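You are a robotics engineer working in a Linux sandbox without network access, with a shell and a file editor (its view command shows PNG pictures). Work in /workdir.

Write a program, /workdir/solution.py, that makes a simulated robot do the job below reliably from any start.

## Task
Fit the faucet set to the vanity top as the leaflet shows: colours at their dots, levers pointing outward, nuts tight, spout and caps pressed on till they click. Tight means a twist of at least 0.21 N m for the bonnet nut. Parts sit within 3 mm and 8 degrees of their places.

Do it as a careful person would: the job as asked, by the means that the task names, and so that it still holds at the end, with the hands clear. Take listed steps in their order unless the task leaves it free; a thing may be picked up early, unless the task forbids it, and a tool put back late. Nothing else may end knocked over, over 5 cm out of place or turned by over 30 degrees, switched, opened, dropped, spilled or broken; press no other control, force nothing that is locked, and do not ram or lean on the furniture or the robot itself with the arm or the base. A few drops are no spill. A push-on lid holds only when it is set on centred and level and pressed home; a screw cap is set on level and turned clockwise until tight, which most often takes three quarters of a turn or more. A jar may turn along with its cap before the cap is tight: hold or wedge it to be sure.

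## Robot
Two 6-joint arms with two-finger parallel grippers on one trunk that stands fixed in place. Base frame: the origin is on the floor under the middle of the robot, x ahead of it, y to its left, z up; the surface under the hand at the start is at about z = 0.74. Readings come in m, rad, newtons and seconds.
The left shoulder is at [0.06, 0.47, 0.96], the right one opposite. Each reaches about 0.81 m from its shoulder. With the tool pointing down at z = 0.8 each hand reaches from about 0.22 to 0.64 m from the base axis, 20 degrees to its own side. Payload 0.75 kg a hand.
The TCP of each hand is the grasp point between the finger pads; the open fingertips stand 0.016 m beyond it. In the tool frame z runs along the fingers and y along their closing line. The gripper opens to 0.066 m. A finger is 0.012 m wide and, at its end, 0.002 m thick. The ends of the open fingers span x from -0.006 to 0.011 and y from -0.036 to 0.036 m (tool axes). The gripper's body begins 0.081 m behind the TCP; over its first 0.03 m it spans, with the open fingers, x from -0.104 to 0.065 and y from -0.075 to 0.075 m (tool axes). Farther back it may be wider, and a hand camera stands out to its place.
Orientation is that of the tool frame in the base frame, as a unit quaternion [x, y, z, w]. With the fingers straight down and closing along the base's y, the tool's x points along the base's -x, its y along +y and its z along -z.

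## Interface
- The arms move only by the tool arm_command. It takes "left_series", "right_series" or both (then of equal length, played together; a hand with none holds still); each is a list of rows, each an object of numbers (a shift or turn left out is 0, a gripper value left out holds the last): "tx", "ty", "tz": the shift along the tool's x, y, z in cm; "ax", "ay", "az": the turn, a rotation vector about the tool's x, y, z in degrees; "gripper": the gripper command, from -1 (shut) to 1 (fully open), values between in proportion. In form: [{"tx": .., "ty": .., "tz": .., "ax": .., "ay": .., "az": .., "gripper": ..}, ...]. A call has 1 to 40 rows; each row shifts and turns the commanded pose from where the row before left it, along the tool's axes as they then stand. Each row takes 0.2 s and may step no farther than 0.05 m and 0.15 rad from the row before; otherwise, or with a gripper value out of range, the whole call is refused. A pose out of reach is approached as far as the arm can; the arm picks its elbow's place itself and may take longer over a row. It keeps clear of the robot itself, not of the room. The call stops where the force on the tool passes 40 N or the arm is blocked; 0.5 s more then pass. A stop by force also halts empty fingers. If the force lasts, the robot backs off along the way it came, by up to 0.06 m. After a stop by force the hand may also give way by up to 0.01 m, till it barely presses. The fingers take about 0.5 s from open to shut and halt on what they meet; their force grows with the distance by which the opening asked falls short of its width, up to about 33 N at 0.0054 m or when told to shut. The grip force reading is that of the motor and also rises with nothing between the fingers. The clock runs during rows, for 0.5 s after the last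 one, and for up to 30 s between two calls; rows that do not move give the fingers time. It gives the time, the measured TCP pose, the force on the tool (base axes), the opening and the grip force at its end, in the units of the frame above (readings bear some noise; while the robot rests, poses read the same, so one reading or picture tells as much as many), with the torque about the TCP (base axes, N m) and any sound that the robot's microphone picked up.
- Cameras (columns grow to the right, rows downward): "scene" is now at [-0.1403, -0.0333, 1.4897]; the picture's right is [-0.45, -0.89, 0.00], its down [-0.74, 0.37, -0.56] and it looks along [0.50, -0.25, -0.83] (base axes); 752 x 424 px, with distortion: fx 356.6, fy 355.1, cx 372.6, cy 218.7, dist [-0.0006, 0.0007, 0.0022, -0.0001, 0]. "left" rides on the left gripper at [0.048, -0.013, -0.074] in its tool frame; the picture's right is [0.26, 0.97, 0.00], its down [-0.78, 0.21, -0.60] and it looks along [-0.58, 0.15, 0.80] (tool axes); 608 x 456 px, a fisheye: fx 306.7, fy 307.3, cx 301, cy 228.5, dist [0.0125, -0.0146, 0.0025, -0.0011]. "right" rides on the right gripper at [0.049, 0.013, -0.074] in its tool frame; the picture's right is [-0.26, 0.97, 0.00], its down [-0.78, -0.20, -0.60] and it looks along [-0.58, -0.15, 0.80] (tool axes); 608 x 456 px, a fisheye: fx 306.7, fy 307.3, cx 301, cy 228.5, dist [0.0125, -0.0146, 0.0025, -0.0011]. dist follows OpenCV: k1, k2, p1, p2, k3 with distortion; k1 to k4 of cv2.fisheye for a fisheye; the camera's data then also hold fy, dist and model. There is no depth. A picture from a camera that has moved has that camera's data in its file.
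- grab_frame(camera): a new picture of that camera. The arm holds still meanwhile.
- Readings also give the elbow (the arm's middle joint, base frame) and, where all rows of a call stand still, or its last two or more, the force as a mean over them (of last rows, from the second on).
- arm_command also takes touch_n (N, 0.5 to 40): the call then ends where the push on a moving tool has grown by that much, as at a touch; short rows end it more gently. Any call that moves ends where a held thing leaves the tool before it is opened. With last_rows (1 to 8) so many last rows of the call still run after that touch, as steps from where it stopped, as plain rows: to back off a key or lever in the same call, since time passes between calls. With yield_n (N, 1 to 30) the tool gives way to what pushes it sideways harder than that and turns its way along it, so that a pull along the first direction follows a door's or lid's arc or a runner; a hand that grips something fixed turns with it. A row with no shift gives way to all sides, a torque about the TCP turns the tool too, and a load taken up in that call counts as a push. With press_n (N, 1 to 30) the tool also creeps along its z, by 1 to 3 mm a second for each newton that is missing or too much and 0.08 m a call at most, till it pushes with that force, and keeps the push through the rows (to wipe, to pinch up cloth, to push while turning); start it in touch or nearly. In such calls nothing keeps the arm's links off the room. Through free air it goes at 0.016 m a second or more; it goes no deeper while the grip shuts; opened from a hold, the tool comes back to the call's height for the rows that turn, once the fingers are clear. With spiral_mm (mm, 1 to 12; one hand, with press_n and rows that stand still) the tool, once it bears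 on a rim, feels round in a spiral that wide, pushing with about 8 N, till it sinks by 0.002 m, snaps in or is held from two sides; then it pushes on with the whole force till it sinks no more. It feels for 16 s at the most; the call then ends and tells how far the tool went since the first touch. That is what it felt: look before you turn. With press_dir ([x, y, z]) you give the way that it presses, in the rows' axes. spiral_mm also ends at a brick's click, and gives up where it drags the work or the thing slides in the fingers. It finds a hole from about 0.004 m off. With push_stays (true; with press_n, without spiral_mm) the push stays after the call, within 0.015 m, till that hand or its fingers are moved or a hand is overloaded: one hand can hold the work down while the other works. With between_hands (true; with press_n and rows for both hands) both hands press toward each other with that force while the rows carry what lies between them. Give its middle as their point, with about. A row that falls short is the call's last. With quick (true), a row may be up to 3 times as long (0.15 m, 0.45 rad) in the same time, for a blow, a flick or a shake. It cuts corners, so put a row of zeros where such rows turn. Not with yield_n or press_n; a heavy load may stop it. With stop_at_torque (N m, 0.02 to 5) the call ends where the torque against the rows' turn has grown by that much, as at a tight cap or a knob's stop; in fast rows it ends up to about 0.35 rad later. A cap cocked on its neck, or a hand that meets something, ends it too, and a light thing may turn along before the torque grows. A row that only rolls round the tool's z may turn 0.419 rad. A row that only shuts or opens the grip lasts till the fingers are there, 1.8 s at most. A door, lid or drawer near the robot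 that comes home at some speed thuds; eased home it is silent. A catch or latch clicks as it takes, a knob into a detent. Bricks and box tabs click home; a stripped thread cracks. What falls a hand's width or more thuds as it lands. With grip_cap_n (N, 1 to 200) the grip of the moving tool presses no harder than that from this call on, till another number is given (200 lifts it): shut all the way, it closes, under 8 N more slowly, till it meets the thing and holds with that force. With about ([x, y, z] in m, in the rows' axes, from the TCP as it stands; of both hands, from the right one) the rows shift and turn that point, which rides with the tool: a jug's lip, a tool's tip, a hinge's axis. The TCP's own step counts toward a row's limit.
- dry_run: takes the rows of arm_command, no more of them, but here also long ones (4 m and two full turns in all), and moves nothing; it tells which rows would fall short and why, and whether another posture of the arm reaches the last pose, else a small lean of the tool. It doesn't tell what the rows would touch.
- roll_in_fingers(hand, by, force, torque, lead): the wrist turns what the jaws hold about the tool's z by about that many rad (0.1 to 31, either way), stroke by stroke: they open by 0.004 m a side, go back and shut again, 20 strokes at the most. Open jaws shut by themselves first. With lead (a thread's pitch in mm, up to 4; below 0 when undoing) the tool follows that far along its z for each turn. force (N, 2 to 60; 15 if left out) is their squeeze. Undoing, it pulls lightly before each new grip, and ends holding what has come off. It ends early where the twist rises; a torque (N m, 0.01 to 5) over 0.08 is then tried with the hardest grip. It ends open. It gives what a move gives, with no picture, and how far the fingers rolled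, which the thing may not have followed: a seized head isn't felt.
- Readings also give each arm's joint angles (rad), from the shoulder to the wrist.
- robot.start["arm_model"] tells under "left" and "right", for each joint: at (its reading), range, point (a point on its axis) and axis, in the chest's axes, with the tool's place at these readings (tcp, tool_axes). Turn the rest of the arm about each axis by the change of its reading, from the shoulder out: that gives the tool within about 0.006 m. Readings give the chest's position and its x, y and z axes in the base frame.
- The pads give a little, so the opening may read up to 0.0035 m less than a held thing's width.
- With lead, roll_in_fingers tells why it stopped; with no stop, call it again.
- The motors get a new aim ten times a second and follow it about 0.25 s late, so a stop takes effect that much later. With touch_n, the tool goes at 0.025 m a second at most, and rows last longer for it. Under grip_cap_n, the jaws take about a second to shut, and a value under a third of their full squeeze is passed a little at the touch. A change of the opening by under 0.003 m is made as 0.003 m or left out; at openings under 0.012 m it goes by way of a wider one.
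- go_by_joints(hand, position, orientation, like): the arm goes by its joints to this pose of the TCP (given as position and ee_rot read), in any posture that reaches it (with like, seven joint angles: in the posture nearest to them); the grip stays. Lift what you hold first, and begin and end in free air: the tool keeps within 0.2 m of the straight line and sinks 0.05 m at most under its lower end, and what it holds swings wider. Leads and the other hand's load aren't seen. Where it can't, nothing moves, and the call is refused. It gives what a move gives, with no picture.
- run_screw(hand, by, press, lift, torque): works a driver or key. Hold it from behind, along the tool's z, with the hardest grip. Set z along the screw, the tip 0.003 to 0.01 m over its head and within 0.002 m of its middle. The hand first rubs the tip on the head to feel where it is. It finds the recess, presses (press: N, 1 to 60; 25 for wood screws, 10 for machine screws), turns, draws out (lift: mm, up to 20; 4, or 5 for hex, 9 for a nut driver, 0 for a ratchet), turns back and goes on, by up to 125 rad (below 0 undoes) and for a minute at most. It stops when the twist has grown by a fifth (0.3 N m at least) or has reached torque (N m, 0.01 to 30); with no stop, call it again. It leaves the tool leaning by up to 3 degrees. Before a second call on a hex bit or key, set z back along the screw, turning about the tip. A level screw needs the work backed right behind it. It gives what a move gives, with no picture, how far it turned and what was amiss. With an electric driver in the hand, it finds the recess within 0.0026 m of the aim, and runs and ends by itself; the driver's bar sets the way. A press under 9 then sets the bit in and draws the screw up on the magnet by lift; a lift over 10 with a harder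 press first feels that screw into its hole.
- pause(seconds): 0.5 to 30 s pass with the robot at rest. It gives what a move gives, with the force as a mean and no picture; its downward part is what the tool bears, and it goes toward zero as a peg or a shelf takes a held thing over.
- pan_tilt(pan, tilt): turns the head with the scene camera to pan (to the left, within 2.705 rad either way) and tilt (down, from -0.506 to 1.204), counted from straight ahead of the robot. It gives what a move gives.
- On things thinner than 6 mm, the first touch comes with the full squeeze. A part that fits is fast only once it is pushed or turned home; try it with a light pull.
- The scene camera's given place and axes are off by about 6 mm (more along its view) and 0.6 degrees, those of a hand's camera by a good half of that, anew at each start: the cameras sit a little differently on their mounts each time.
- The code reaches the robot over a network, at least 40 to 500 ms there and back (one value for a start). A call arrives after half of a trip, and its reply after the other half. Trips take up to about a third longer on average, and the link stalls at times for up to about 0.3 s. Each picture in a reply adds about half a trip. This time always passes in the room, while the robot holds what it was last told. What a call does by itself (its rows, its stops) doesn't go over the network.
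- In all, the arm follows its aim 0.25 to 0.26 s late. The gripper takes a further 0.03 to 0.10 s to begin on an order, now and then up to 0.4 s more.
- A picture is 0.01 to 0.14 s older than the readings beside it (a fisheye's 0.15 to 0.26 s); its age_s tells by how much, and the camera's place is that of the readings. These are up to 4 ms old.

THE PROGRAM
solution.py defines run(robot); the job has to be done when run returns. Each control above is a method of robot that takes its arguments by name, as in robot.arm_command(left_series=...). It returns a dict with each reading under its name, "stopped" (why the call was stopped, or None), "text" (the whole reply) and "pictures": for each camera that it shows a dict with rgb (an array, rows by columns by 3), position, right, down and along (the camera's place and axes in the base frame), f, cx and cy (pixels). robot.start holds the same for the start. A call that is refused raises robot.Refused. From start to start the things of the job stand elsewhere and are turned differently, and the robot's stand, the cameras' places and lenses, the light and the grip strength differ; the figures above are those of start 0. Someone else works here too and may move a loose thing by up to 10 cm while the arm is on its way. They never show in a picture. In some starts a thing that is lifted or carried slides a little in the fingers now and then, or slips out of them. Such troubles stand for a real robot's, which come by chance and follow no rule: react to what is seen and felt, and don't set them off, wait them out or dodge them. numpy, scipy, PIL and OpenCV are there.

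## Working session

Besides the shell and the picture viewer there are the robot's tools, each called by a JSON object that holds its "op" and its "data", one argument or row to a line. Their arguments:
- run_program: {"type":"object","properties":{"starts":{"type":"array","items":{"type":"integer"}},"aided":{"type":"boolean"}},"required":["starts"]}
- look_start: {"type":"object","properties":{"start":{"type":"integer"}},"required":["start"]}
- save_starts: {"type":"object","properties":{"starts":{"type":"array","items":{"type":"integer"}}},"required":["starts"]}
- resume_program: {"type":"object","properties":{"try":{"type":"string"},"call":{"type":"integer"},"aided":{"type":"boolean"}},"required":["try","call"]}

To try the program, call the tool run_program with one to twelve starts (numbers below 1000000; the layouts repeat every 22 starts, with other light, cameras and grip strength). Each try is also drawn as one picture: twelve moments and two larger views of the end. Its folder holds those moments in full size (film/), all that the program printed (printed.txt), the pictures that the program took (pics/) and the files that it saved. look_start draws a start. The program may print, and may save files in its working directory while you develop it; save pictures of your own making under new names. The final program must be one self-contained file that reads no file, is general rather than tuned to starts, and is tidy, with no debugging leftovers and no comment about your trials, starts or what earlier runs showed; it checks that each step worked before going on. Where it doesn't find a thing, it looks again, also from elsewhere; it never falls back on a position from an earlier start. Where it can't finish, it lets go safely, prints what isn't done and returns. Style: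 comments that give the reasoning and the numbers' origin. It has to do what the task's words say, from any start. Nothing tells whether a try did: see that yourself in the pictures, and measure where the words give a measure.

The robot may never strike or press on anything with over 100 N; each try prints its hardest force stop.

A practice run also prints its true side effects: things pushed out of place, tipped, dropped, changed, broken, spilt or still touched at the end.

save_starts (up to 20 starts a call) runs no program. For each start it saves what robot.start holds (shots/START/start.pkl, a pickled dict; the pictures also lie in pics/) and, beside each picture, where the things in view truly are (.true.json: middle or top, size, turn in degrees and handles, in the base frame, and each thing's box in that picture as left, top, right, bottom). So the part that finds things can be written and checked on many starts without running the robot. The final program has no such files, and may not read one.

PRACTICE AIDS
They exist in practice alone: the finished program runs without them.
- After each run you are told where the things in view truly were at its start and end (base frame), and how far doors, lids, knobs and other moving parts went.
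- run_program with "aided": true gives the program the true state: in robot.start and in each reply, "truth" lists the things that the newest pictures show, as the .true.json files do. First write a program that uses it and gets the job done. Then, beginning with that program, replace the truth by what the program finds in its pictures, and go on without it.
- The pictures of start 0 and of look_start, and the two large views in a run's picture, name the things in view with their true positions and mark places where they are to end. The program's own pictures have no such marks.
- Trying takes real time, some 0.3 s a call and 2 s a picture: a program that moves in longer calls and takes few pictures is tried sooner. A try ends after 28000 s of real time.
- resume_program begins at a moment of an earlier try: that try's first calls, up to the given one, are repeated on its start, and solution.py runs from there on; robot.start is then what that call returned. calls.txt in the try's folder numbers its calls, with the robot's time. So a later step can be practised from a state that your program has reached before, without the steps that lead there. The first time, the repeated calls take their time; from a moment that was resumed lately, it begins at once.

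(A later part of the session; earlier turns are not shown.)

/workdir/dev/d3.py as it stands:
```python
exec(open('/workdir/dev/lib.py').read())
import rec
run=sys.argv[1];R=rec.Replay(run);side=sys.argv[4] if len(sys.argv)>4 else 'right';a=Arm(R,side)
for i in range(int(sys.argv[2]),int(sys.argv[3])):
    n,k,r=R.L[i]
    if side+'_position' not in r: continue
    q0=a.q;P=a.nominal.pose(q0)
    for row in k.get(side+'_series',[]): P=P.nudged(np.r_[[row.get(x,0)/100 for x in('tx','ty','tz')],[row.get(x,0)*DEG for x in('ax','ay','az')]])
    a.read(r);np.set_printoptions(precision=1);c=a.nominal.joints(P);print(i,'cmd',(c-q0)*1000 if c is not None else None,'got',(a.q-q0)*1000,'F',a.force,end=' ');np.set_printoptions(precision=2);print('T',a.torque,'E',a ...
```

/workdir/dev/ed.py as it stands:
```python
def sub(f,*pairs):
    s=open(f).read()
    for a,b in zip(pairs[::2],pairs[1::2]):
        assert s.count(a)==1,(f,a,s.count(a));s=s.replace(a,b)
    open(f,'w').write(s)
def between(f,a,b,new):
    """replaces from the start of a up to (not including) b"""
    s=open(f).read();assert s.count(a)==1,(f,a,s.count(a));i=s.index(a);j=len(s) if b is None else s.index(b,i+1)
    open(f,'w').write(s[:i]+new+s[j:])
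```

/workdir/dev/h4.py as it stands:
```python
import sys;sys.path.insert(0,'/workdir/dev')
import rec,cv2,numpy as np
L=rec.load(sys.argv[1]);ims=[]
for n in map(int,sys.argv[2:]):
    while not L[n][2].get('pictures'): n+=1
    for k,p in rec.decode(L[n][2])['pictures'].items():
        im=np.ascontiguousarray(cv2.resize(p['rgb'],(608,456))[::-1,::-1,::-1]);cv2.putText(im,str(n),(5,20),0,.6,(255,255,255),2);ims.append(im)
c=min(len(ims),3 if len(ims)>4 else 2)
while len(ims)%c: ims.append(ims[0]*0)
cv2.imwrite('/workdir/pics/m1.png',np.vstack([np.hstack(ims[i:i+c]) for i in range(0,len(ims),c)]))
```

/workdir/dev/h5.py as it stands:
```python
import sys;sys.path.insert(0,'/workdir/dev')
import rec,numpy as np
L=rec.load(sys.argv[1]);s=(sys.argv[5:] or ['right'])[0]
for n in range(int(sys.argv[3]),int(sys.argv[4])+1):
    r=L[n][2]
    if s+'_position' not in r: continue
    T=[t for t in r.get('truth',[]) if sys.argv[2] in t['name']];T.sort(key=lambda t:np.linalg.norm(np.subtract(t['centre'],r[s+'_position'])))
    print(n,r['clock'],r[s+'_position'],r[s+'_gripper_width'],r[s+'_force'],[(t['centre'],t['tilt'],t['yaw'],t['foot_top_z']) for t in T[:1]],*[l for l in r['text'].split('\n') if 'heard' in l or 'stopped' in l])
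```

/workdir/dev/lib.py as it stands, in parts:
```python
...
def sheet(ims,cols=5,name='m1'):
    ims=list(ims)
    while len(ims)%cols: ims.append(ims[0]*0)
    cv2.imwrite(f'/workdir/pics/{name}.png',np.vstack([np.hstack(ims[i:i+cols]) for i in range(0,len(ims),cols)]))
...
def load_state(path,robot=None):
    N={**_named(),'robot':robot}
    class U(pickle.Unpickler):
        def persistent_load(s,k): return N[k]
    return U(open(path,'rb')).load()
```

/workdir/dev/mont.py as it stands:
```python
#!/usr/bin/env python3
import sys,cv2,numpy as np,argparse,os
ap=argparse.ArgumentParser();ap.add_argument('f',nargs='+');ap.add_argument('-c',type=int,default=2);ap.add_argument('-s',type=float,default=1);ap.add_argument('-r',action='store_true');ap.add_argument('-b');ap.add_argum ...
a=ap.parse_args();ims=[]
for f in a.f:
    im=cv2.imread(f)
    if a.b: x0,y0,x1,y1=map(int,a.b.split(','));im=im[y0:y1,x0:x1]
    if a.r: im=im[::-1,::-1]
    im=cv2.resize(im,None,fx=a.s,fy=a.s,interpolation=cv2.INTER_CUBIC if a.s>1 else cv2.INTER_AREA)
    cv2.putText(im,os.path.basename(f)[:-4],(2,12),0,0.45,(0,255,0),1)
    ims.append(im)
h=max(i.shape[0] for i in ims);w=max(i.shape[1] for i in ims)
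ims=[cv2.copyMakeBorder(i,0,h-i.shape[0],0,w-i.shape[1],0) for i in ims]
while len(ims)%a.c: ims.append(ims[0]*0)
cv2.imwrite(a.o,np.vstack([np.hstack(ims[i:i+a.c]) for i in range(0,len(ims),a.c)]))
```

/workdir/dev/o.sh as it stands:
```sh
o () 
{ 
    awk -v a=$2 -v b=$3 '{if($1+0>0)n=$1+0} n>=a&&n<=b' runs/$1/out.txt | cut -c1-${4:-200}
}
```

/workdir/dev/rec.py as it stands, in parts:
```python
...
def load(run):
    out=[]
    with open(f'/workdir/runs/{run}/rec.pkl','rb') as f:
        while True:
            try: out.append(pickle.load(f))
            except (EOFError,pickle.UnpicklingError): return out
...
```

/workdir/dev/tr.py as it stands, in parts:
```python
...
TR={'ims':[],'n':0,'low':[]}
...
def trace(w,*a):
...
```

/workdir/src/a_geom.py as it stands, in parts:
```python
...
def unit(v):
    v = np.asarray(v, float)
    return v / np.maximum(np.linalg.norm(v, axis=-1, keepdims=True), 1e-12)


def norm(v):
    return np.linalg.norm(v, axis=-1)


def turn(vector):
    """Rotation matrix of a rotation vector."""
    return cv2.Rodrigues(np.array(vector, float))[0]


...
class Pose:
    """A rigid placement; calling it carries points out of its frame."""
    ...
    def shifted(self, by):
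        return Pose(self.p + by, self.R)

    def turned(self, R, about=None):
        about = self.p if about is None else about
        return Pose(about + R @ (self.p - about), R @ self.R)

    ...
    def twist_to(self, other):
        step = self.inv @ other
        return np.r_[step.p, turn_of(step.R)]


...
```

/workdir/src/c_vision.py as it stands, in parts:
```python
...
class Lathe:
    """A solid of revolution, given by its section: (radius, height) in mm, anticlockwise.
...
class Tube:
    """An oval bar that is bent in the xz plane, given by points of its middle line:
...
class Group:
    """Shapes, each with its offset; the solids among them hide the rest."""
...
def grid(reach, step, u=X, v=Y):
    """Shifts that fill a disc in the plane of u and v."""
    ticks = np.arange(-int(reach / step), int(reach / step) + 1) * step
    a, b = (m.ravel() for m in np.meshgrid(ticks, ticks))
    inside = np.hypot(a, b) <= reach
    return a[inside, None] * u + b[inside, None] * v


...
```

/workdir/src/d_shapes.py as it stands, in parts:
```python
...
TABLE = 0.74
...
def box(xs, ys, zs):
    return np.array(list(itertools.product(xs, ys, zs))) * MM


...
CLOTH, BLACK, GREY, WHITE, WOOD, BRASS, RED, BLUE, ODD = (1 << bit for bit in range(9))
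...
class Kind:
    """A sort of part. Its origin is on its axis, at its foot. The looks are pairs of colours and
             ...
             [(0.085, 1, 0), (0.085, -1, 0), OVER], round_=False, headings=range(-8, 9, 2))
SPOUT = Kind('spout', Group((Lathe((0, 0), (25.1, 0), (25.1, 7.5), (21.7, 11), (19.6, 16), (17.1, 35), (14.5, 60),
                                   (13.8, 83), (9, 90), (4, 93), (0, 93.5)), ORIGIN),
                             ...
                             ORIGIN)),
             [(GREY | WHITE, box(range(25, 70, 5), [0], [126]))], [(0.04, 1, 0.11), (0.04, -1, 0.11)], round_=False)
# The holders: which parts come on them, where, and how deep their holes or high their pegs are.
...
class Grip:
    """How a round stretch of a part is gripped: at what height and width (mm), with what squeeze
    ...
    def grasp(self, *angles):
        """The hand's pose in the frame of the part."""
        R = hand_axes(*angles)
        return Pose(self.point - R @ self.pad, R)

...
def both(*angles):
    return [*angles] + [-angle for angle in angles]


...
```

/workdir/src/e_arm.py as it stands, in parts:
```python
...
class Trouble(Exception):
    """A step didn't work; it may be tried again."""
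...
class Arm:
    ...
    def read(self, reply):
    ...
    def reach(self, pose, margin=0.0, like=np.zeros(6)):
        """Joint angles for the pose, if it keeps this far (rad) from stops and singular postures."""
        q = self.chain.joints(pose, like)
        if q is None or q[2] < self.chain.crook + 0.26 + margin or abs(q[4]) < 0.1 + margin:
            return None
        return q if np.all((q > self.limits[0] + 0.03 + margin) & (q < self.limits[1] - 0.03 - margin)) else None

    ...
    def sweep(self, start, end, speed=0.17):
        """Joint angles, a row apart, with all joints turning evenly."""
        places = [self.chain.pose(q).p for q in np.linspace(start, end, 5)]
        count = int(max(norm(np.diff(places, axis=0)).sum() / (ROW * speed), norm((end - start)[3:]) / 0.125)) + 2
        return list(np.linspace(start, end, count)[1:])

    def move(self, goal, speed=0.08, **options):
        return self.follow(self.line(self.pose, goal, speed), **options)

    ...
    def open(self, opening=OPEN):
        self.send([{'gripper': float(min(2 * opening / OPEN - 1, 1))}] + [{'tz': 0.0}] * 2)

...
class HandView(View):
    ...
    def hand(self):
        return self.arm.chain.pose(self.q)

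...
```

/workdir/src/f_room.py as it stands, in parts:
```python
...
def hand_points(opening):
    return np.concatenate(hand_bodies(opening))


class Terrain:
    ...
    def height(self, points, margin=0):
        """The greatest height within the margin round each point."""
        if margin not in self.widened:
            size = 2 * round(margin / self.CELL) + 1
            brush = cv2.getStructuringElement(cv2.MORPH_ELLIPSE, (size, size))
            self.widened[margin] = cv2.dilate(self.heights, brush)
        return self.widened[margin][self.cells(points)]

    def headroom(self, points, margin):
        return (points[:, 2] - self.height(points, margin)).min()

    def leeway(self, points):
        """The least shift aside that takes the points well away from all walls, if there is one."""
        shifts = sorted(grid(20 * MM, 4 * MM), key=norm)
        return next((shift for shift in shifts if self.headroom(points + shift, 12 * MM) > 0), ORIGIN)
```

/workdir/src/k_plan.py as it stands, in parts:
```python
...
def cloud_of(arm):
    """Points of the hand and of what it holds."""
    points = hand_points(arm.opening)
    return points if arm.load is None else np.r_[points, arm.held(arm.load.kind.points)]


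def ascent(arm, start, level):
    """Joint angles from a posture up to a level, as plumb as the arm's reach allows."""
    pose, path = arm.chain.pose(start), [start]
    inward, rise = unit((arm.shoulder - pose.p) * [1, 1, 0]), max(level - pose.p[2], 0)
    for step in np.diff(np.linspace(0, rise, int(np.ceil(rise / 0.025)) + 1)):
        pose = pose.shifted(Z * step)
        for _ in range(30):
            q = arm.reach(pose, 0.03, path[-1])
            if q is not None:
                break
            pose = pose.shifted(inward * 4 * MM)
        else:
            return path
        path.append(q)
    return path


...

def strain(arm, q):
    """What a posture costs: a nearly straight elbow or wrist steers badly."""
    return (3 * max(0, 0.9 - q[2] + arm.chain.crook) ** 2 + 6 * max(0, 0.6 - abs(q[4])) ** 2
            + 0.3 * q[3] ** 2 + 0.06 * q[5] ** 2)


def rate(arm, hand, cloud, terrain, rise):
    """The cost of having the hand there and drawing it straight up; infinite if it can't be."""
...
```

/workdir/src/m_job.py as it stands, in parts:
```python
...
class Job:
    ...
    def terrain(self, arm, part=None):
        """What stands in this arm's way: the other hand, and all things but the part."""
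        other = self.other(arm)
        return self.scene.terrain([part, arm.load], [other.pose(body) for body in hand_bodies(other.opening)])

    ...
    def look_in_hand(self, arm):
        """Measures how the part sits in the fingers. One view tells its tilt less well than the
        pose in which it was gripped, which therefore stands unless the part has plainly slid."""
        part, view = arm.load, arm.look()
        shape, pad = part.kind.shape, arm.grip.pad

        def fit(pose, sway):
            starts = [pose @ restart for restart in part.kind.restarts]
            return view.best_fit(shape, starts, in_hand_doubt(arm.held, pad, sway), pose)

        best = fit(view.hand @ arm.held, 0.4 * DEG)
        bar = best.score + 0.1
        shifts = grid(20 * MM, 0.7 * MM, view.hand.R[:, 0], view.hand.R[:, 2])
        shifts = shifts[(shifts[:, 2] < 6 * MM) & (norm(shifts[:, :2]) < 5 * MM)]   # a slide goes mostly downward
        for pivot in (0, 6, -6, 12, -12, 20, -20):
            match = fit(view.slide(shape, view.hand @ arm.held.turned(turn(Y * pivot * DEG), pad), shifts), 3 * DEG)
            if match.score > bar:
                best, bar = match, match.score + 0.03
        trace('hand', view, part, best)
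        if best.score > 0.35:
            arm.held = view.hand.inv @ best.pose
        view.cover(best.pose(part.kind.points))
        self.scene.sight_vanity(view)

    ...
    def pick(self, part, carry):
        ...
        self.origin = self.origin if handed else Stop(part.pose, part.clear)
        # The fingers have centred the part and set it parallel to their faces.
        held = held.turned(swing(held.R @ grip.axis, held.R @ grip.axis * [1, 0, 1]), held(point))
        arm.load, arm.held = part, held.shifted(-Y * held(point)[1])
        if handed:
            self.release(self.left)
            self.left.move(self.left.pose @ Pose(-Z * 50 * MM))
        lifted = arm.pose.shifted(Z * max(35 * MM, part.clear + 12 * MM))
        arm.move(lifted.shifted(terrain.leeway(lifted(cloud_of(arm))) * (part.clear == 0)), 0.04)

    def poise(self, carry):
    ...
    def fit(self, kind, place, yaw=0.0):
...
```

View /workdir/pics/m1.png

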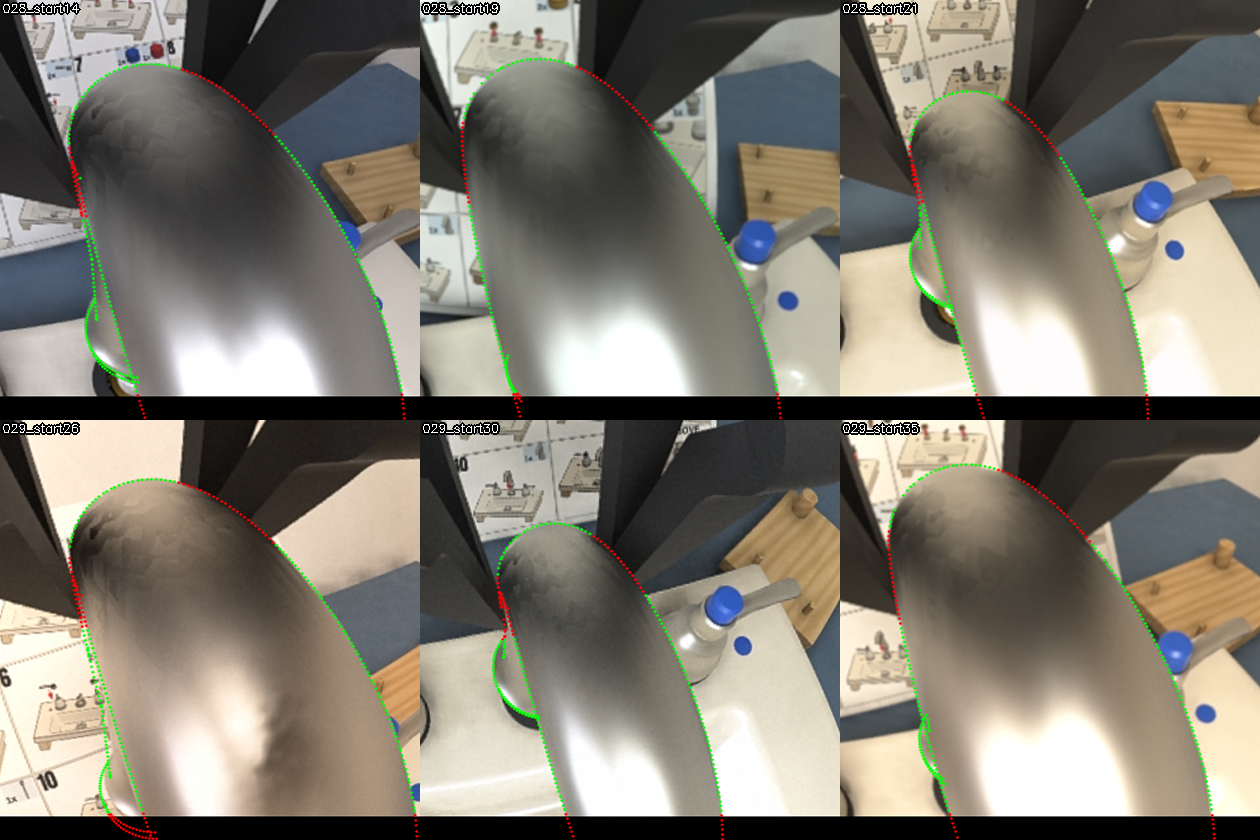

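```bash
cd /workdir && python3 - <<'E'
exec(open('dev/ed.py').read())
between('src/d_shapes.py',"SPOUT = Kind('spout'","             [(GREY | WHITE, box(range(25, 70",
'''SPOUT = Kind('spout', Group((Lathe((0, 0), (25.5, 0), (25.5, 7), (21.7, 11), (19.6, 16), (17.3, 35), (14.6, 60),
                                   (14.1, 83), (9, 90), (4, 93), (0, 93.5)), ORIGIN),
                            (Tube((0, 83, 14.1, 14.1), (8, 107.5, 13.5, 13.5), (27.5, 122.2, 13, 13),
                                  (51.6, 125.3, 12.6, 12.6), (74.3, 116.5, 12.1, 12.1), (88.5, 96.2, 11.9, 11.9)),
                             ORIGIN)),
''')
between('src/m_job.py',"        best = fit(view.hand @ arm.held, 0.4 * DEG)","        trace('hand'",
'''        def merit(match):
            """The farther a part is to have slid (m) and swayed (rad), the better it has to fit."""
            slide = (gripped @ Pose(arm.held.inv(pad))).twist_to(match.pose @ Pose(arm.held.inv(pad)))
            return match.score - 4 * norm(slide[:3]) - 0.45 * norm(slide[3:]) + 0.07 * (match is unmoved)

        gripped = view.hand @ arm.held
        unmoved = fit(gripped, 0.4 * DEG)
        shifts = grid(20 * MM, 0.7 * MM, view.hand.R[:, 0], view.hand.R[:, 2])
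        shifts = shifts[(shifts[:, 2] < 6 * MM) & (norm(shifts[:, :2]) < 5 * MM)]   # a slide goes mostly downward
        swayed = [view.hand @ arm.held.turned(turn(Y * angle * DEG), pad) for angle in (0, *both(6, 12, 20))]
        best = max([unmoved] + [fit(view.slide(shape, pose, shifts), 3 * DEG) for pose in swayed], key=merit)
''')
sub('src/m_job.py','''        arm.move(lifted.shifted(terrain.leeway(lifted(cloud_of(arm))) * (part.clear == 0)), 0.04)
''','''        lifted = lifted.shifted(terrain.leeway(lifted(cloud_of(arm))) * (part.clear == 0))
        arm.move(lifted, 0.04)
        if arm.pose.p[2] < lifted.p[2] - 6 * MM:   # the arm sags under a heavy part
            arm.move(lifted, 0.04, steady=True)
''')
between('src/k_plan.py',"def ascent(","def strain(",
'''def ascent(arm, start, level, free=lambda pose: False):
    """Joint angles from a posture up to a level, as plumb as the arm's reach allows. Where the air is
    free, it keeps the elbow bent: in a straight arm, the joints' friction reads as a great force."""
    pose, path = arm.chain.pose(start), [start]
    inward, rise = unit((arm.shoulder - pose.p) * [1, 1, 0]), max(level - pose.p[2], 0)
    for step in np.diff(np.linspace(0, rise, int(np.ceil(rise / 0.025)) + 1)):
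        pose = pose.shifted(Z * step)
        for _ in range(40):
            q, nearer = arm.reach(pose, 0.03, path[-1]), pose.shifted(inward * 3 * MM)
            if q is not None and (q[2] > min(start[2] - 0.05, arm.chain.crook + 0.6) or not free(nearer)):
                break
            pose = nearer
        else:
            return path
        path.append(q)
    return path


def route(arm, goal, terrain):
    """The lowest way up, across and down to the goal that clears everything."""
    def free(pose):
        return terrain.headroom(pose(cloud), 20 * MM) > 18 * MM

    cloud, end = cloud_of(arm), arm.reach(goal)
    if end is None:
        raise Trouble(f'the {arm.side} hand cannot reach')
    for level in np.arange(TABLE + 0.05, TABLE + 0.45, 0.03):
        up, down = ascent(arm, arm.q, level, free), ascent(arm, end, level, free)
        across = arm.sweep(up[-1], down[-1])
        if all(free(arm.chain.pose(q)) for q in [up[-1]] + across):
            return up[1:] + across + down[-2::-1]
    raise Trouble(f'the {arm.side} hand finds no free way')


''')
E
. dev/o.sh; o 029_start42 743 771 240; python3 dev/h5.py 029_start42 lever 752 760 | cut -c1-200; ls runs/029_start42/ runs/029_start42/film; grep -n grab runs/029_start42/calls.txt | awk -F: '$1>755' | cut -c1-80
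```

```text
743   vanity 0.65/0.69 (-0.1 -0.1 -0.1)
743   sight handle bell 0.75/1.00 (0.9 0.3 -0.6)
743   sits (0.8 0.3 -0.6) (-0.1 -0.0 0.0)
743   done handle bell | cartridge (427 -401 867) t0 y-166.0; bell (428 -401 856) t0 y-53.0; ring (428 -402 829) t0 y9.0
743 PLAN lever (521 -565 757) cost (0.5) t63 right g0 tilt 8/0 q (-0.2 0.6 1.6 -0.2 0.8 1.3) (0.6 0.4 1.6 0.1 1.1 -1.0) to (425 -200 879)
746   sight lever 0.60/1.00 (0.8 -2.7 0.3)
752   ease (-1.7 0.4 -1.0)2 753   shut 23.0 of 23.6 18.5
755   FAIL the lever slipped out of the fingers
760   vanity 0.96/0.06 (0.2 -0.1 0.1)
762   vanity 0.74/0.27 (-0.5 -0.1 -0.0)
764   vanity 0.00/0.00 (0.0 0.0 0.0)
764   hunt lever 0.00/0.56(528 -570 766 0) 0.00/0.54(525 -572 766 0) 0.00/0.54(529 -569 766 0)
766   vanity 0.00/0.00 (0.0 0.0 0.0)
768   vanity 0.00/0.00 (0.0 0.0 0.0)
770   vanity 0.87/0.08 (-0.3 0.0 0.1)
770   hunt lever 0.00/0.66(512 -578 766 180) 0.00/0.64(514 -577 766 180) 0.00/0.61(513 -578 766 0)
770   sight lever 0.63/1.00 (-0.1 1.2 -3.1)
770   sight lever 0.52/1.00 (0.6 -2.7 1.7)
770   sight lever 0.52/1.00 (-0.7 -0.7 0.2)
770 PLAN lever (507 -548 773) cost (inf) t109 
770   FAIL no way was found to carry the lever
770 PLAN lever (507 -548 773) cost (inf) t109 
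770   FAIL no way was found to carry the lever
770 PLAN lever (507 -548 773) cost (inf) t110 
770   FAIL no way was found to carry the lever
770 PLAN lever (507 -548 773) cost (inf) t110 
770   FAIL no way was found to carry the lever
770 PLAN lever (507 -548 773) cost (inf) t110 
770   fail
Traceback (most recent call last):
  File "/workdir/src/m_job.py", line 364, in place
    self.set_on(self.fetch(part, goal))
                ~~~~~~~~~~^^^^^^^^^^^^
  File "/workdir/src/m_job.py", line 248, in fetch
    carry = Planner(self.scene, part, goal, self.misses).next_carry()
  File "/workdir/src/k_plan.py", line 183, in next_carry
    raise Trouble(f'no way was found to carry the {kind.name}')
<run_path>.Trouble: no way was found to carry the lever

During handling of the above exception, another exception occurred:

Traceback (most recent call last):
  File "/workdir/src/m_job.py", line 419, in fit
    part = self.persist(self.place, kind, home)
  File "/workdir/src/m_job.py", line 390, in persist
    trace('FAIL', trouble)
    ~~~~~^^^^^^^^^^^^^^^^^
  File "<string>", line 15, in trace
RuntimeError: too many: no way was found to carry the lever
752 1493.8 [0.5253, -0.5655, 0.7757] 0.041 [-9.0, 1.1, 4.2] [([0.535, -0.592, 0.766], 2, -72.0, [0.756, 0.775])]
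753 1495.9 [0.5281, -0.566, 0.7757] 0.023 [-4.4, -0.6, 2.3] [([0.537, -0.591, 0.766], 1, -71.0, [0.757, 0.775])]
754 1498.0 [0.5255, -0.5658, 0.8048] 0.023 [0.7, -0.8, -8.0] [([0.534, -0.591, 0.795], 1, -71.0, [0.786, 0.804])]
755 1500.4 [0.5244, -0.5638, 0.8931] 0.0 [-4.9, 0.0, -1.5] [([0.516, -0.575, 0.764], 7, -79.0, [0.751, 0.777])] stopped in row 5 (right hand): the held thing left the tool; the commanded pose is now t
756 1501.7 [0.5243, -0.5635, 0.8918] 0.0 [5.4, -1.1, 2.7] [([0.516, -0.575, 0.764], 7, -79.0, [0.751, 0.777])]
757 1503.3 [0.5245, -0.5636, 0.8915] 0.0402 [4.8, -0.6, 2.7] [([0.516, -0.575, 0.764], 7, -79.0, [0.751, 0.777])]
758 1505.4 [0.4716, -0.502, 0.9563] 0.0402 [13.3, -0.2, -1.6] [([0.516, -0.575, 0.764], 7, -79.0, [0.751, 0.777])]
759 1506.9 [0.4714, -0.5022, 0.9564] 0.0659 [10.4, -0.3, -0.8] [([0.516, -0.575, 0.764], 7, -79.0, [0.751, 0.777])]
runs/029_start42/:
calls.txt
done_140.pkl
done_298.pkl
done_37.pkl
done_478.pkl
done_519.pkl
done_561.pkl
done_602.pkl
done_667.pkl
done_706.pkl
done_743.pkl
done_82.pkl
film
film.png
hand.pkl
out.txt
pics
printed.txt
rec.pkl
solution.py
tr

runs/029_start42/film:
00_0s.png
01_39s.png
02_105s.png
03_153s.png
04_250s.png
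05_345s.png
06_547s.png
07_754s.png
08_930s.png
09_1092s.png
10_1354s.png
11_1551s.png
760:760 1507.1 s grab_frame
762:762 1513.6 s grab_frame
764:764 1518.0 s grab_frame
766:766 1543.1 s grab_frame
768:768 1546.4 s grab_frame
770:770 1550.8 s grab_frame
```

```bash
cd /workdir && python3 dev/h4.py 029_start42 766 770 && python3 -c "
import cv2;im=cv2.imread('pics/m1.png');print(im.shape)"
```

```text
(456, 1216, 3)
```

View /workdir/pics/m1.png

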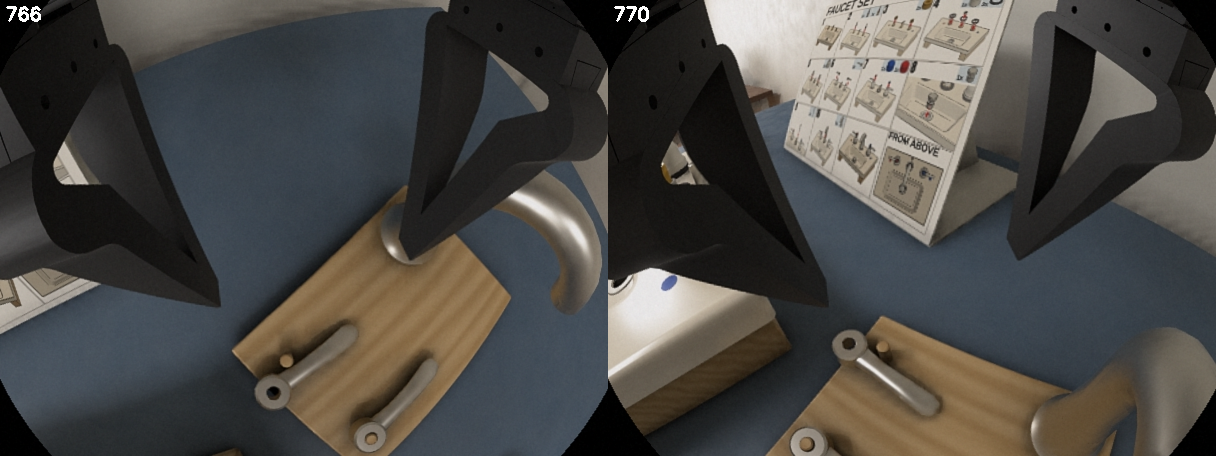

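```bash
cd /workdir && cat > dev/s4.py <<'E'
exec(open('/workdir/dev/lib.py').read());exec(open('/workdir/dev/tr.py').read())
class R: n=0
TR['r']=R
ims=[]
for f,kind,p in (('029_start22/done_275',NUT,(.204,-.528,.74)),('029_start30/done_434',RING,(.226,-.543,.74))):
    job=load_state(f'runs/{f}.pkl');part=min(job.scene.parts,key=lambda t:norm(t.pose.p-p));T=job.scene.terrain()
    print(f,part.pose.p*1000,job.scene.vanity.pose.inv(part.pose.p)*1000,job.scene.vanity.pose(CORNERS)[2]*1000)
    xs,ys=np.meshgrid(np.linspace(.12,-.12,400),np.linspace(.12,-.12,400),indexing='ij')
    ims.append(cv2.applyColorMap(np.uint8(np.clip((T.height(np.dstack([xs,ys])+part.pose.p[:2])-.74)/.13,0,1)**.6*255),cv2.COLORMAP_VIRIDIS))
sheet(ims,2)
E
python3 dev/s4.py; . dev/o.sh; o 029_start30 434 490 200; grep -h -A8 "PLAN bonnet nut (20" runs/026_start0/out.txt | cut -c1-200 | head -12; ls dev/st shots | head -50 | tr '\n' ' '
```

```text
029_start22/done_275 [ 204.23 -527.86  740.06] [-218.98 -228.13  -84.94] [ 195.19 -510.13  822.5 ]
029_start30/done_434 [ 226.12 -542.53  740.09] [-200.17 -240.75  -84.91] [ 198.38 -512.1   822.5 ]
434   vanity 0.68/0.56 (0.1 -0.3 -0.1)
434   sight bonnet nut 0.74/1.00 (0.7 1.3 -1.7)
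434   sits (1.1 1.2 -1.8) (0.1 3.1 -0.0)
434   done bonnet nut | cartridge (428 -401 867) t0 y179.0; nut (428 -402 853) t0 y161.0
434 PLAN base ring (226 -543 740) cost (7.5) t41 right g4 tilt 8/0 q (-0.5 0.2 2.6 -0.1 0.4 2.8) (0.9 0.4 1.7 0.0 0.9 0.1) to (367 -131 825)
438   sight base ring 0.54/0.79 (0.4 0.0 0.4)
449   FAIL the fingers did not get down beside the base ring
449 PLAN base ring (227 -542 740) cost (10.5) t44 right g4 tilt 8/0 q (-0.4 0.2 2.6 -0.1 0.4 2.8) (0.9 0.4 1.7 0.0 0.9 0.1) to (367 -131 825)
452   sight base ring 0.53/0.83 (-0.3 -0.1 -1.2)
463   FAIL the fingers did not get down beside the base ring
463 PLAN base ring (226 -543 740) cost (14.9) t47 right g4 tilt 8/0 q (-0.4 0.2 2.6 -0.2 0.4 2.7) (0.9 0.4 1.7 0.0 0.9 0.1) to (367 -131 825)
466   sight base ring 0.54/0.78 (-0.1 0.5 0.2)
471   ease (-1.8 0.7 0.8)-1 473   shut 8.4 of 8.2 18.1
477   hand 0.80/0.55 (25.9 -16.3 9.9) d (-1.1 0.4 -0.7) rot (0.5 -0.7 -0.3) w8.4
477   vanity 0.60/0.18 (0.1 -0.2 0.0)
481   ease (1.5 1.4 0.9)1  487   lower 4 free 0.6 max 2.2 (1.6 1.5 3.3)0 (0.9 0.7 1.6)2 (0.5 0.4 1.5)4
487 PLAN base ring (368 -131 825) cost (0.2) t49 right g0 tilt 0/0 q (0.8 0.5 1.6 0.0 1.1 0.0) (0.2 0.3 1.9 0.0 0.9 -0.1) to (427 -404 825)
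490   sight base ring 0.79/1.00 (1.1 0.7 0.6)
268 PLAN bonnet nut (203 -528 740) cost (11.7) t35 right g4 tilt 55/5 q (-0.6 0.7 2.2 0.2 1.2 -3.0) (0.9 0.3 2.4 0.3 -0.6 -0.1) to (352 -150 825)
271   sight bonnet nut 0.55/1.00 (-0.3 0.4 0.1)
276   ease (-0.1 0.4 0.6)2 277   shut 31.9 of 32.2 9.5
281   hand 0.75/0.76 (3.8 -0.2 11.7) d (-0.9 -0.2 -0.8) rot (0.2 0.9 -1.0) w31.6
281   vanity 0.57/0.26 (-0.1 -0.2 0.1)
285   ease (1.0 0.5 -0.5)1  291   lower 4 free 0.6 max 4.0 (1.2 1.1 0.8)1 (1.6 1.4 0.7)1 (3.1 2.4 0.2)4
291 PLAN bonnet nut (355 -147 825) cost (0.2) t37 right g0 tilt 0/0 q (0.8 0.5 1.7 -0.0 1.0 0.1) (0.2 0.2 1.9 -0.0 0.9 -0.1) to (422 -401 849)
294   sight bonnet nut 0.76/1.00 (1.2 2.0 -0.4)
299   ease (-0.4 0.2 0.3)2 300   shut 31.3 of 32.2 9.1
dev/st: 0.pkl 1.pkl 10.pkl 13.pkl 15.pkl 16.pkl 18.pkl 2.pkl 3.pkl 4.pkl 5.pkl 6.pkl 8.pkl  shots: 0 1 10 11 12 13 14 15 16 17 18 19 2 20 21 22 23 3 4 5 6 7 8 9 
```

View /workdir/pics/m1.png

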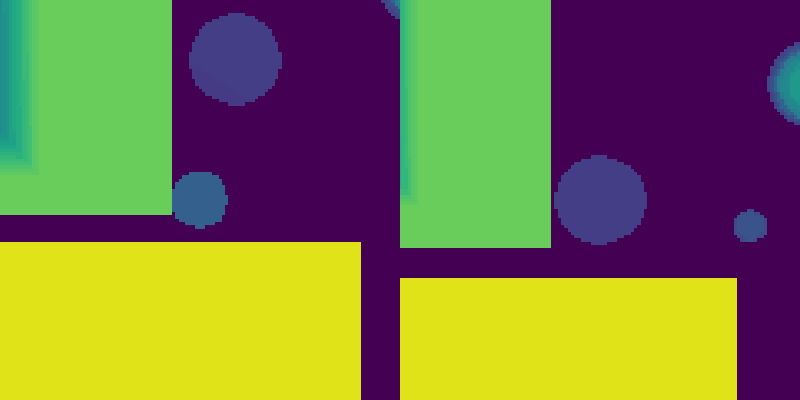

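```bash
cd /workdir && cat > dev/s5.py <<'E'
exec(open('/workdir/dev/lib.py').read());exec(open('/workdir/dev/tr.py').read())
class R: n=0
TR['r']=R
job=load_state(f'runs/029_start22/done_275.pkl');part=min(job.scene.parts,key=lambda t:norm(t.pose.p-(.204,-.528,.74)));T=job.scene.terrain([part]);arm=job.right
rows=[]
for h,depth,before in ((12,12.5,4),(12,13.5,7),(10,13.5,8)):
  g=Grip(h,32.2,10,depth,before=before,play=10);cloud=hand_points(g.gape)
  print(h,depth,before)
  for tilt in (30,35,40,45,50,55,60,65,70):
    out=[]
    for lean in range(-20,21,4):
      for yaw in range(0,360,5):
        hand=Pose(part.pose.p)@g.grasp(yaw*DEG,tilt*DEG,lean*DEG);c=rate(arm,hand,cloud,T,37*MM)
        if c<np.inf: out.append((round(c,1),yaw,lean))
    print('  ',tilt,len(out),*['%.1f:y%d,l%d'%o for o in sorted(out)[:9]])
E
python3 dev/s5.py; python3 dev/h5.py 029_start30 ring 437 473 | cut -c1-170 | awk '{$2="";print}' | sed -n '1,13p;27,40p'
```

```text
12 12.5 4
   30 0
   35 0
   40 0
   45 0
   50 1 3.9:y110,l16
   55 1 3.9:y110,l16
   60 0
   65 0
   70 0
12 13.5 7
   30 0
   35 0
   40 0
   45 0
   50 0
   55 0
   60 0
   65 0
   70 0
10 13.5 8
   30 0
   35 0
   40 0
   45 0
   50 0
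   55 1 3.9:y105,l20
   60 0
   65 0
   70 0
437  [0.2318, -0.559, 0.7885] 0.0178 [2.8, 0.2, 5.1] [([0.229, -0.54, 0.744], 0, -103.0, [0.74, 0.748])]
439  [0.2315, -0.5589, 0.7884] 0.0178 [2.8, -0.8, 4.4] [([0.229, -0.54, 0.744], 0, -103.0, [0.74, 0.748])]
440  [0.2304, -0.5592, 0.7853] 0.0178 [0.6, -0.2, 4.4] [([0.229, -0.54, 0.744], 0, -103.0, [0.74, 0.748])]
441  [0.2302, -0.5591, 0.7852] 0.0178 [-0.5, -0.6, 5.2] [([0.229, -0.54, 0.744], 0, -103.0, [0.74, 0.748])]
442  [0.2301, -0.5591, 0.7851] 0.0178 [-0.9, -1.0, 3.9] [([0.229, -0.54, 0.744], 0, -103.0, [0.74, 0.748])]
443  [0.23, -0.559, 0.7851] 0.0178 [0.0, -0.5, 3.5] [([0.229, -0.54, 0.744], 0, -103.0, [0.74, 0.748])]
444  [0.2299, -0.559, 0.785] 0.0178 [0.3, -0.8, 3.4] [([0.229, -0.54, 0.744], 0, -103.0, [0.74, 0.748])]
445  [0.2288, -0.5603, 0.7827] 0.0178 [1.1, 0.4, 4.0] [([0.229, -0.54, 0.744], 0, -103.0, [0.74, 0.748])]
446  [0.2287, -0.5602, 0.7826] 0.0178 [-0.3, 0.0, 2.9] [([0.229, -0.54, 0.744], 0, -103.0, [0.74, 0.748])]
447  [0.2287, -0.5602, 0.7826] 0.0178 [0.6, -0.1, 3.6] [([0.229, -0.54, 0.744], 0, -103.0, [0.74, 0.748])]
448  [0.2287, -0.5602, 0.7825] 0.0178 [0.6, 0.0, 2.1] [([0.229, -0.54, 0.744], 0, -103.0, [0.74, 0.748])]
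449  [0.2286, -0.5602, 0.7825] 0.0178 [0.4, 0.4, 2.7] [([0.229, -0.54, 0.744], 0, -103.0, [0.74, 0.748])]
450  [0.2285, -0.5601, 0.7824] 0.0178 [0.6, 0.5, 2.4] [([0.229, -0.54, 0.744], 0, -103.0, [0.74, 0.748])]
465  [0.2343, -0.564, 0.7834] 0.0178 [2.4, -0.5, 4.9] [([0.229, -0.54, 0.744], 0, -103.0, [0.74, 0.748])]
467  [0.234, -0.5639, 0.7832] 0.0178 [2.0, -0.8, 5.5] [([0.229, -0.54, 0.744], 0, -103.0, [0.74, 0.748])]
468  [0.2321, -0.5609, 0.7701] 0.0178 [2.7, -1.0, 4.0] [([0.229, -0.54, 0.744], 0, -103.0, [0.74, 0.748])]
469  [0.2326, -0.5601, 0.766] 0.0178 [1.8, -0.8, 4.3] [([0.229, -0.54, 0.744], 0, -103.0, [0.74, 0.748])]
470  [0.2321, -0.5598, 0.7624] 0.0178 [2.4, -1.3, 4.4] [([0.229, -0.54, 0.744], 0, -103.0, [0.74, 0.748])]
471  [0.2313, -0.5595, 0.7586] 0.0178 [-0.5, 0.6, 4.0] [([0.229, -0.54, 0.744], 0, -103.0, [0.74, 0.748])]
472  [0.2324, -0.5604, 0.7583] 0.0084 [0.0, 0.0, 5.4] [([0.229, -0.538, 0.744], 0, -103.0, [0.74, 0.748])]
473  [0.2324, -0.5605, 0.7583] 0.0084 [-0.5, 0.7, 6.0] [([0.229, -0.538, 0.744], 0, -103.0, [0.74, 0.748])]
```

```bash
cd /workdir && python3 - <<'E'
import sys;sys.path.insert(0,'dev')
import rec
L=rec.load('029_start30')
for n in (437,440,441,445,449,468):
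    print(n,len(L[n][1].get('right_series',[])),L[n][2]['right_joint angles'],L[n][2]['right_ee_rot'],' / '.join(l for l in L[n][2]['text'].split('\n') if not l.startswith(('left_','right_','chest','head','clock','right joints','left joints')))[:400])
print(L[0][2]['arm_model']['right']['range'])
E
python3 dev/d3.py 029_start30 439 447 right
```

```text
437 5 [-0.454, 0.077, 0.0, 2.597, -0.04, 0.588, 2.744] [0.998, -0.011, -0.06, -0.016] 
440 4 [-0.454, 0.093, 0.0, 2.599, -0.051, 0.578, 2.765] [0.998, -0.017, -0.063, -0.014] right hand out of reach, approached as far as the arm can: row 1 (row 1: the arm would meet the robot's body; short by 0.007 m and 0.017 rad)
441 4 [-0.454, 0.093, 0.0, 2.599, -0.052, 0.578, 2.765] [0.998, -0.016, -0.064, -0.014] right hand out of reach, approached as far as the arm can: row 1 (row 1: the arm would meet the robot's body; short by 0.009 m and 0.017 rad)
445 4 [-0.452, 0.103, 0.0, 2.601, -0.072, 0.571, 2.772] [0.998, -0.009, -0.068, -0.011] 
449 4 [-0.452, 0.105, 0.0, 2.601, -0.072, 0.569, 2.772] [0.998, -0.009, -0.068, -0.011] 
468 3 [-0.405, 0.161, 0.0, 2.604, -0.164, 0.499, 2.651] [0.991, 0.116, -0.069, 0.006] 
[[-3.05433, 3.05433], [-1.81514, 1.22173], [0.0, 0.0], [0.03491, 3.10669], [-3.05433, 3.05433], [-1.8326, 2.19911], [-3.05433, 3.05433]]
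439 cmd [ 0. -0.  0.  0.  0.  0.] got [-1354.8  -172.1  1184.1   -40.4  -905.7  1848.5] F [ 1.9 -0.4  4.4] T [ 0.15  0.26 -0.09] E [ 0.91  1.1  -0.3 ]
440 cmd [ 15.8  76.2  13.3 -67.8 -82.6  85. ] got [  0.8  14.9   0.6 -10.  -10.2  21.4] F [ 0.6 -0.2  4.4] T [ 0.15  0.26 -0.14] E [ 0.94  0.75 -0.3 ]
441 cmd [ 15.1  75.1  14.9 -61.3 -86.7  67.8] got [ 0.5  0.5  0.2 -1.1  0.5 -0.2] F [-0.5 -0.6  5.2] T [ 0.15  0.17 -0.1 ] E [ 1.13  0.63 -0.22]
442 cmd [  0.   17.6   0.7 -12.7 -15.7   2.9] got [-0.1  0.2  0.2 -0.1 -0.2 -0. ] F [ 0.  -0.5  4.6] T [ 0.11  0.21 -0.07] E [ 1.    0.67 -0.24]
443 cmd [  0.   17.6   0.7 -12.6 -15.9   2.9] got [ 0.1 -0.1  0.3  0.1  0.   0. ] F [ 0.1 -0.3  3.9] T [ 0.1   0.2  -0.06] E [ 0.83  0.58 -0.22]
444 cmd [  0.   17.7   0.7 -12.8 -16.3   2.9] got [-0.1  0.2  0.2 -0.1 -0.2 -0. ] F [ 0.3 -0.8  3.4] T [ 0.1   0.16 -0.08] E [ 0.72  0.61 -0.19]
445 cmd [  0.   17.7   0.7 -12.7 -16.6   2.9] got [  2.3  10.7   0.5 -19.9  -7.3   6.5] F [-0.4  0.2  3.1] T [ 0.11  0.26 -0.02] E [ 0.69  0.27 -0.28]
446 cmd [  0.   17.8   1.2  -5.1 -18.5   3.7] got [ 0.1  0.2  0.3  0.1 -0.2  0. ] F [ 0.2 -0.3  3.4] T [ 0.12  0.28 -0.01] E [ 0.74  0.51 -0.3 ]
```

```bash
cd /workdir && . dev/o.sh; o 029_start42 37 66 200; python3 dev/h5.py 029_start42 "red" 44 50 | cut -c1-170;python3 dev/h5.py 029_start42 "red" 56 60 | cut -c1-170; o 028_start20 37 66 200;python3 dev/h5.py 028_start20 "red" 44 50 | cut -c1-170; python3 dev/mont.py -c 4 -s 1.2 runs/029_start42/tr/00[45]*see* runs/028_start20/tr/00[45]*see*
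```

```text
37   leaflet (59.7) (274.9 20.2 -85.0) (-0.2)
37 PLAN red cartridge (556 -28 746) cost (1.0) t25 right g0 tilt 24/0 q (0.7 1.1 0.7 0.1 0.9 -0.1) (0.6 0.2 1.9 0.1 0.5 -0.2) to (425 -200 830)
40   sight red cartridge 0.70/1.00 (3.8 1.3 -1.7)
47   ease (0.6 0.5 0.2)1 49   shut 19.9 of 13.0 12.6
49   FAIL the red cartridge was missed
51 PLAN red cartridge (559 -27 745) cost (1.5) t25 right g0 tilt -24/0 q (0.7 1.1 0.8 -0.1 0.9 -2.9) (0.7 0.7 1.1 -0.2 1.6 -0.5) to (425 -200 830)
54   sight red cartridge 0.62/1.00 (-4.1 -1.7 0.1)
59   ease (-1.7 -1.2 0.2)2 60   shut 11.3 of 13.0 12.1
63   hand 0.60/0.41 (5.4 0.0 10.6) d (-0.5 0.0 -0.9) rot (0.0 -0.4 0.1) w11.3
63   vanity 0.72/0.40 (-0.0 -0.3 0.8)
44 100.7 [0.5597, -0.0251, 0.8023] 0.0289 [-1.8, -1.3, 2.4] [([0.559, -0.027, 0.782], 0, -101.0, [0.746, 0.819])]
45 102.2 [0.5606, -0.0244, 0.8024] 0.0289 [-2.2, -1.6, 3.4] [([0.559, -0.027, 0.782], 0, -101.0, [0.746, 0.819])]
46 103.8 [0.5605, -0.0244, 0.7996] 0.0289 [2.1, 1.9, 4.6] [([0.559, -0.027, 0.782], 0, -101.0, [0.746, 0.819])]
47 105.1 [0.5604, -0.0245, 0.7971] 0.0289 [2.4, 1.6, 4.3] [([0.559, -0.027, 0.782], 0, -101.0, [0.746, 0.819])]
48 107.1 [0.5586, -0.0247, 0.7917] 0.0199 [7.6, 7.2, 1.8] [([0.559, -0.026, 0.783], 1, -97.0, [0.746, 0.819])]
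49 109.2 [0.5586, -0.0249, 0.7914] 0.0199 [6.7, 4.9, 2.6] [([0.559, -0.027, 0.782], 0, -97.0, [0.746, 0.819])]
50 110.5 [0.5576, -0.0253, 0.7919] 0.0199 [-15.6, -12.9, 0.2] [([0.558, -0.027, 0.783], 0, -97.0, [0.747, 0.82])]
56 126.4 [0.552, -0.0281, 0.8118] 0.0281 [2.7, 2.0, 3.8] [([0.558, -0.027, 0.782], 0, -97.0, [0.746, 0.819])]
57 127.8 [0.5519, -0.0279, 0.8074] 0.0281 [2.5, 2.5, 3.8] [([0.558, -0.027, 0.782], 0, -97.0, [0.746, 0.819])]
58 129.3 [0.5511, -0.0284, 0.8024] 0.0281 [0.5, 0.5, 3.9] [([0.558, -0.027, 0.782], 0, -97.0, [0.746, 0.819])]
59 130.8 [0.5497, -0.0294, 0.7951] 0.0281 [-11.9, -10.4, 4.0] [([0.558, -0.027, 0.782], 0, -97.0, [0.746, 0.819])]
60 133.2 [0.5498, -0.0293, 0.795] 0.0113 [-8.1, -8.4, 3.6] [([0.558, -0.026, 0.783], 1, -96.0, [0.746, 0.819])]
37   leaflet (60.7) (275.0 25.1 -85.0) (-0.1)
44 99.9 [0.3233, -0.3052, 0.9551] 0.066 [-2.9, -2.1, -1.2] [([0.559, -0.027, 0.782], 0, -101.0, [0.746, 0.819])]
46 102.6 [0.382, -0.3539, 0.9492] 0.066 [-10.1, -1.0, -1.8] [([0.559, -0.027, 0.782], 0, -101.0, [0.746, 0.819])]
48 108.7 [0.3825, -0.2489, 0.9474] 0.066 [-10.6, -8.0, -3.5] [([0.559, -0.027, 0.782], 0, -101.0, [0.746, 0.819])]
50 114.5 [0.3281, -0.7718, 0.9371] 0.066 [11.2, -9.2, -0.5] [([0.219, -0.665, 0.747], 0, -112.0, [0.74, 0.753])][ WARN:0@0.043] global loadsave.cpp:275 findDecoder imread_('runs/028_start20/tr/00[45]*see*'): can't open/read file: check file path/integrity
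Traceback (most recent call last):
  File "/workdir/dev/mont.py", line 9, in <module>
    im=cv2.resize(im,None,fx=a.s,fy=a.s,interpolation=cv2.INTER_CUBIC if a.s>1 else cv2.INTER_AREA)
cv2.error: OpenCV(4.12.0) /io/opencv/modules/imgproc/src/resize.cpp:4208: error: (-215:Assertion failed) !ssize.empty() in function 'resize'
```

View /workdir/pics/m1.png

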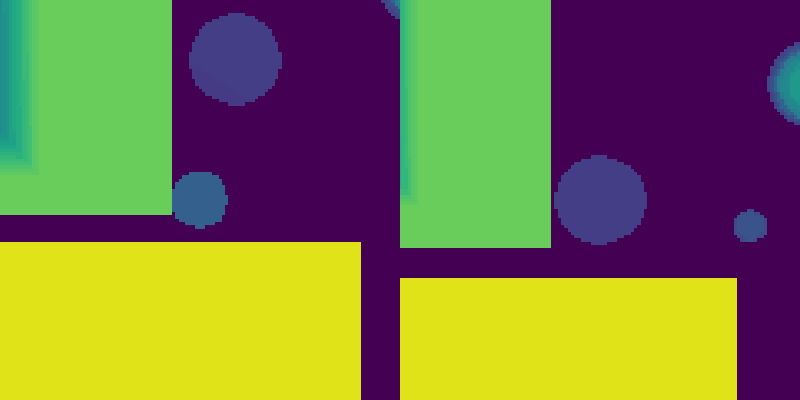

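```bash
cd /workdir && cat > dev/s6.py <<'E'
import sys,glob,re;sys.path.insert(0,'dev')
import rec,numpy as np
D=[]
for d in sorted(glob.glob(f'runs/{sys.argv[1]}_*')):
    L=rec.load(d[5:])
    for n,(name,k,r) in enumerate(L):
        for s in('right','left'):
            rows=k.get(s+'_series') if name=='arm_command' else None
            if rows and rows[0].get('gripper')==-1 and s+'_position' in L[n-1][2] and k.get('grip_cap_n')<200:
                a=L[n-1][2];dp=(np.array(r[s+'_position'])-a[s+'_position'])*1000;rad=np.hypot(a[s+'_position'][0]-.06,a[s+'_position'][1]+(.47 if s=='right' else -.47))
                D.append((dp[2],rad,d[5:],n,a[s+'_force'],k['grip_cap_n']))
z=np.array([d[0] for d in D]);print(len(z),np.percentile(z,[1,3,10,25,50,90]))
for d in sorted(D)[:8]: print('%.1f r%.2f'%d[:2],*d[2:])
E
python3 dev/s6.py 029
```

```text
224 [-3.908 -3.    -2.17  -0.9   -0.3    0.   ]
-5.4 r0.67 029_start42 48 [2.4, 1.6, 4.3] 14.0
-4.1 r0.62 029_start38 616 [1.6, 3.1, 2.7] 14.0
-4.0 r0.58 029_start26 753 [1.6, -1.3, 3.6] 14.0
-3.6 r0.68 029_start29 73 [-1.1, -3.7, 4.4] 14.0
-3.2 r0.64 029_start30 83 [2.3, -1.3, 3.6] 14.0
-3.2 r0.65 029_start30 47 [1.9, 2.7, 4.3] 14.0
-3.0 r0.54 029_start22 104 [0.5, 0.4, 4.3] 14.0
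-3.0 r0.60 029_start38 807 [0.8, 1.1, 3.1] 8.0
```

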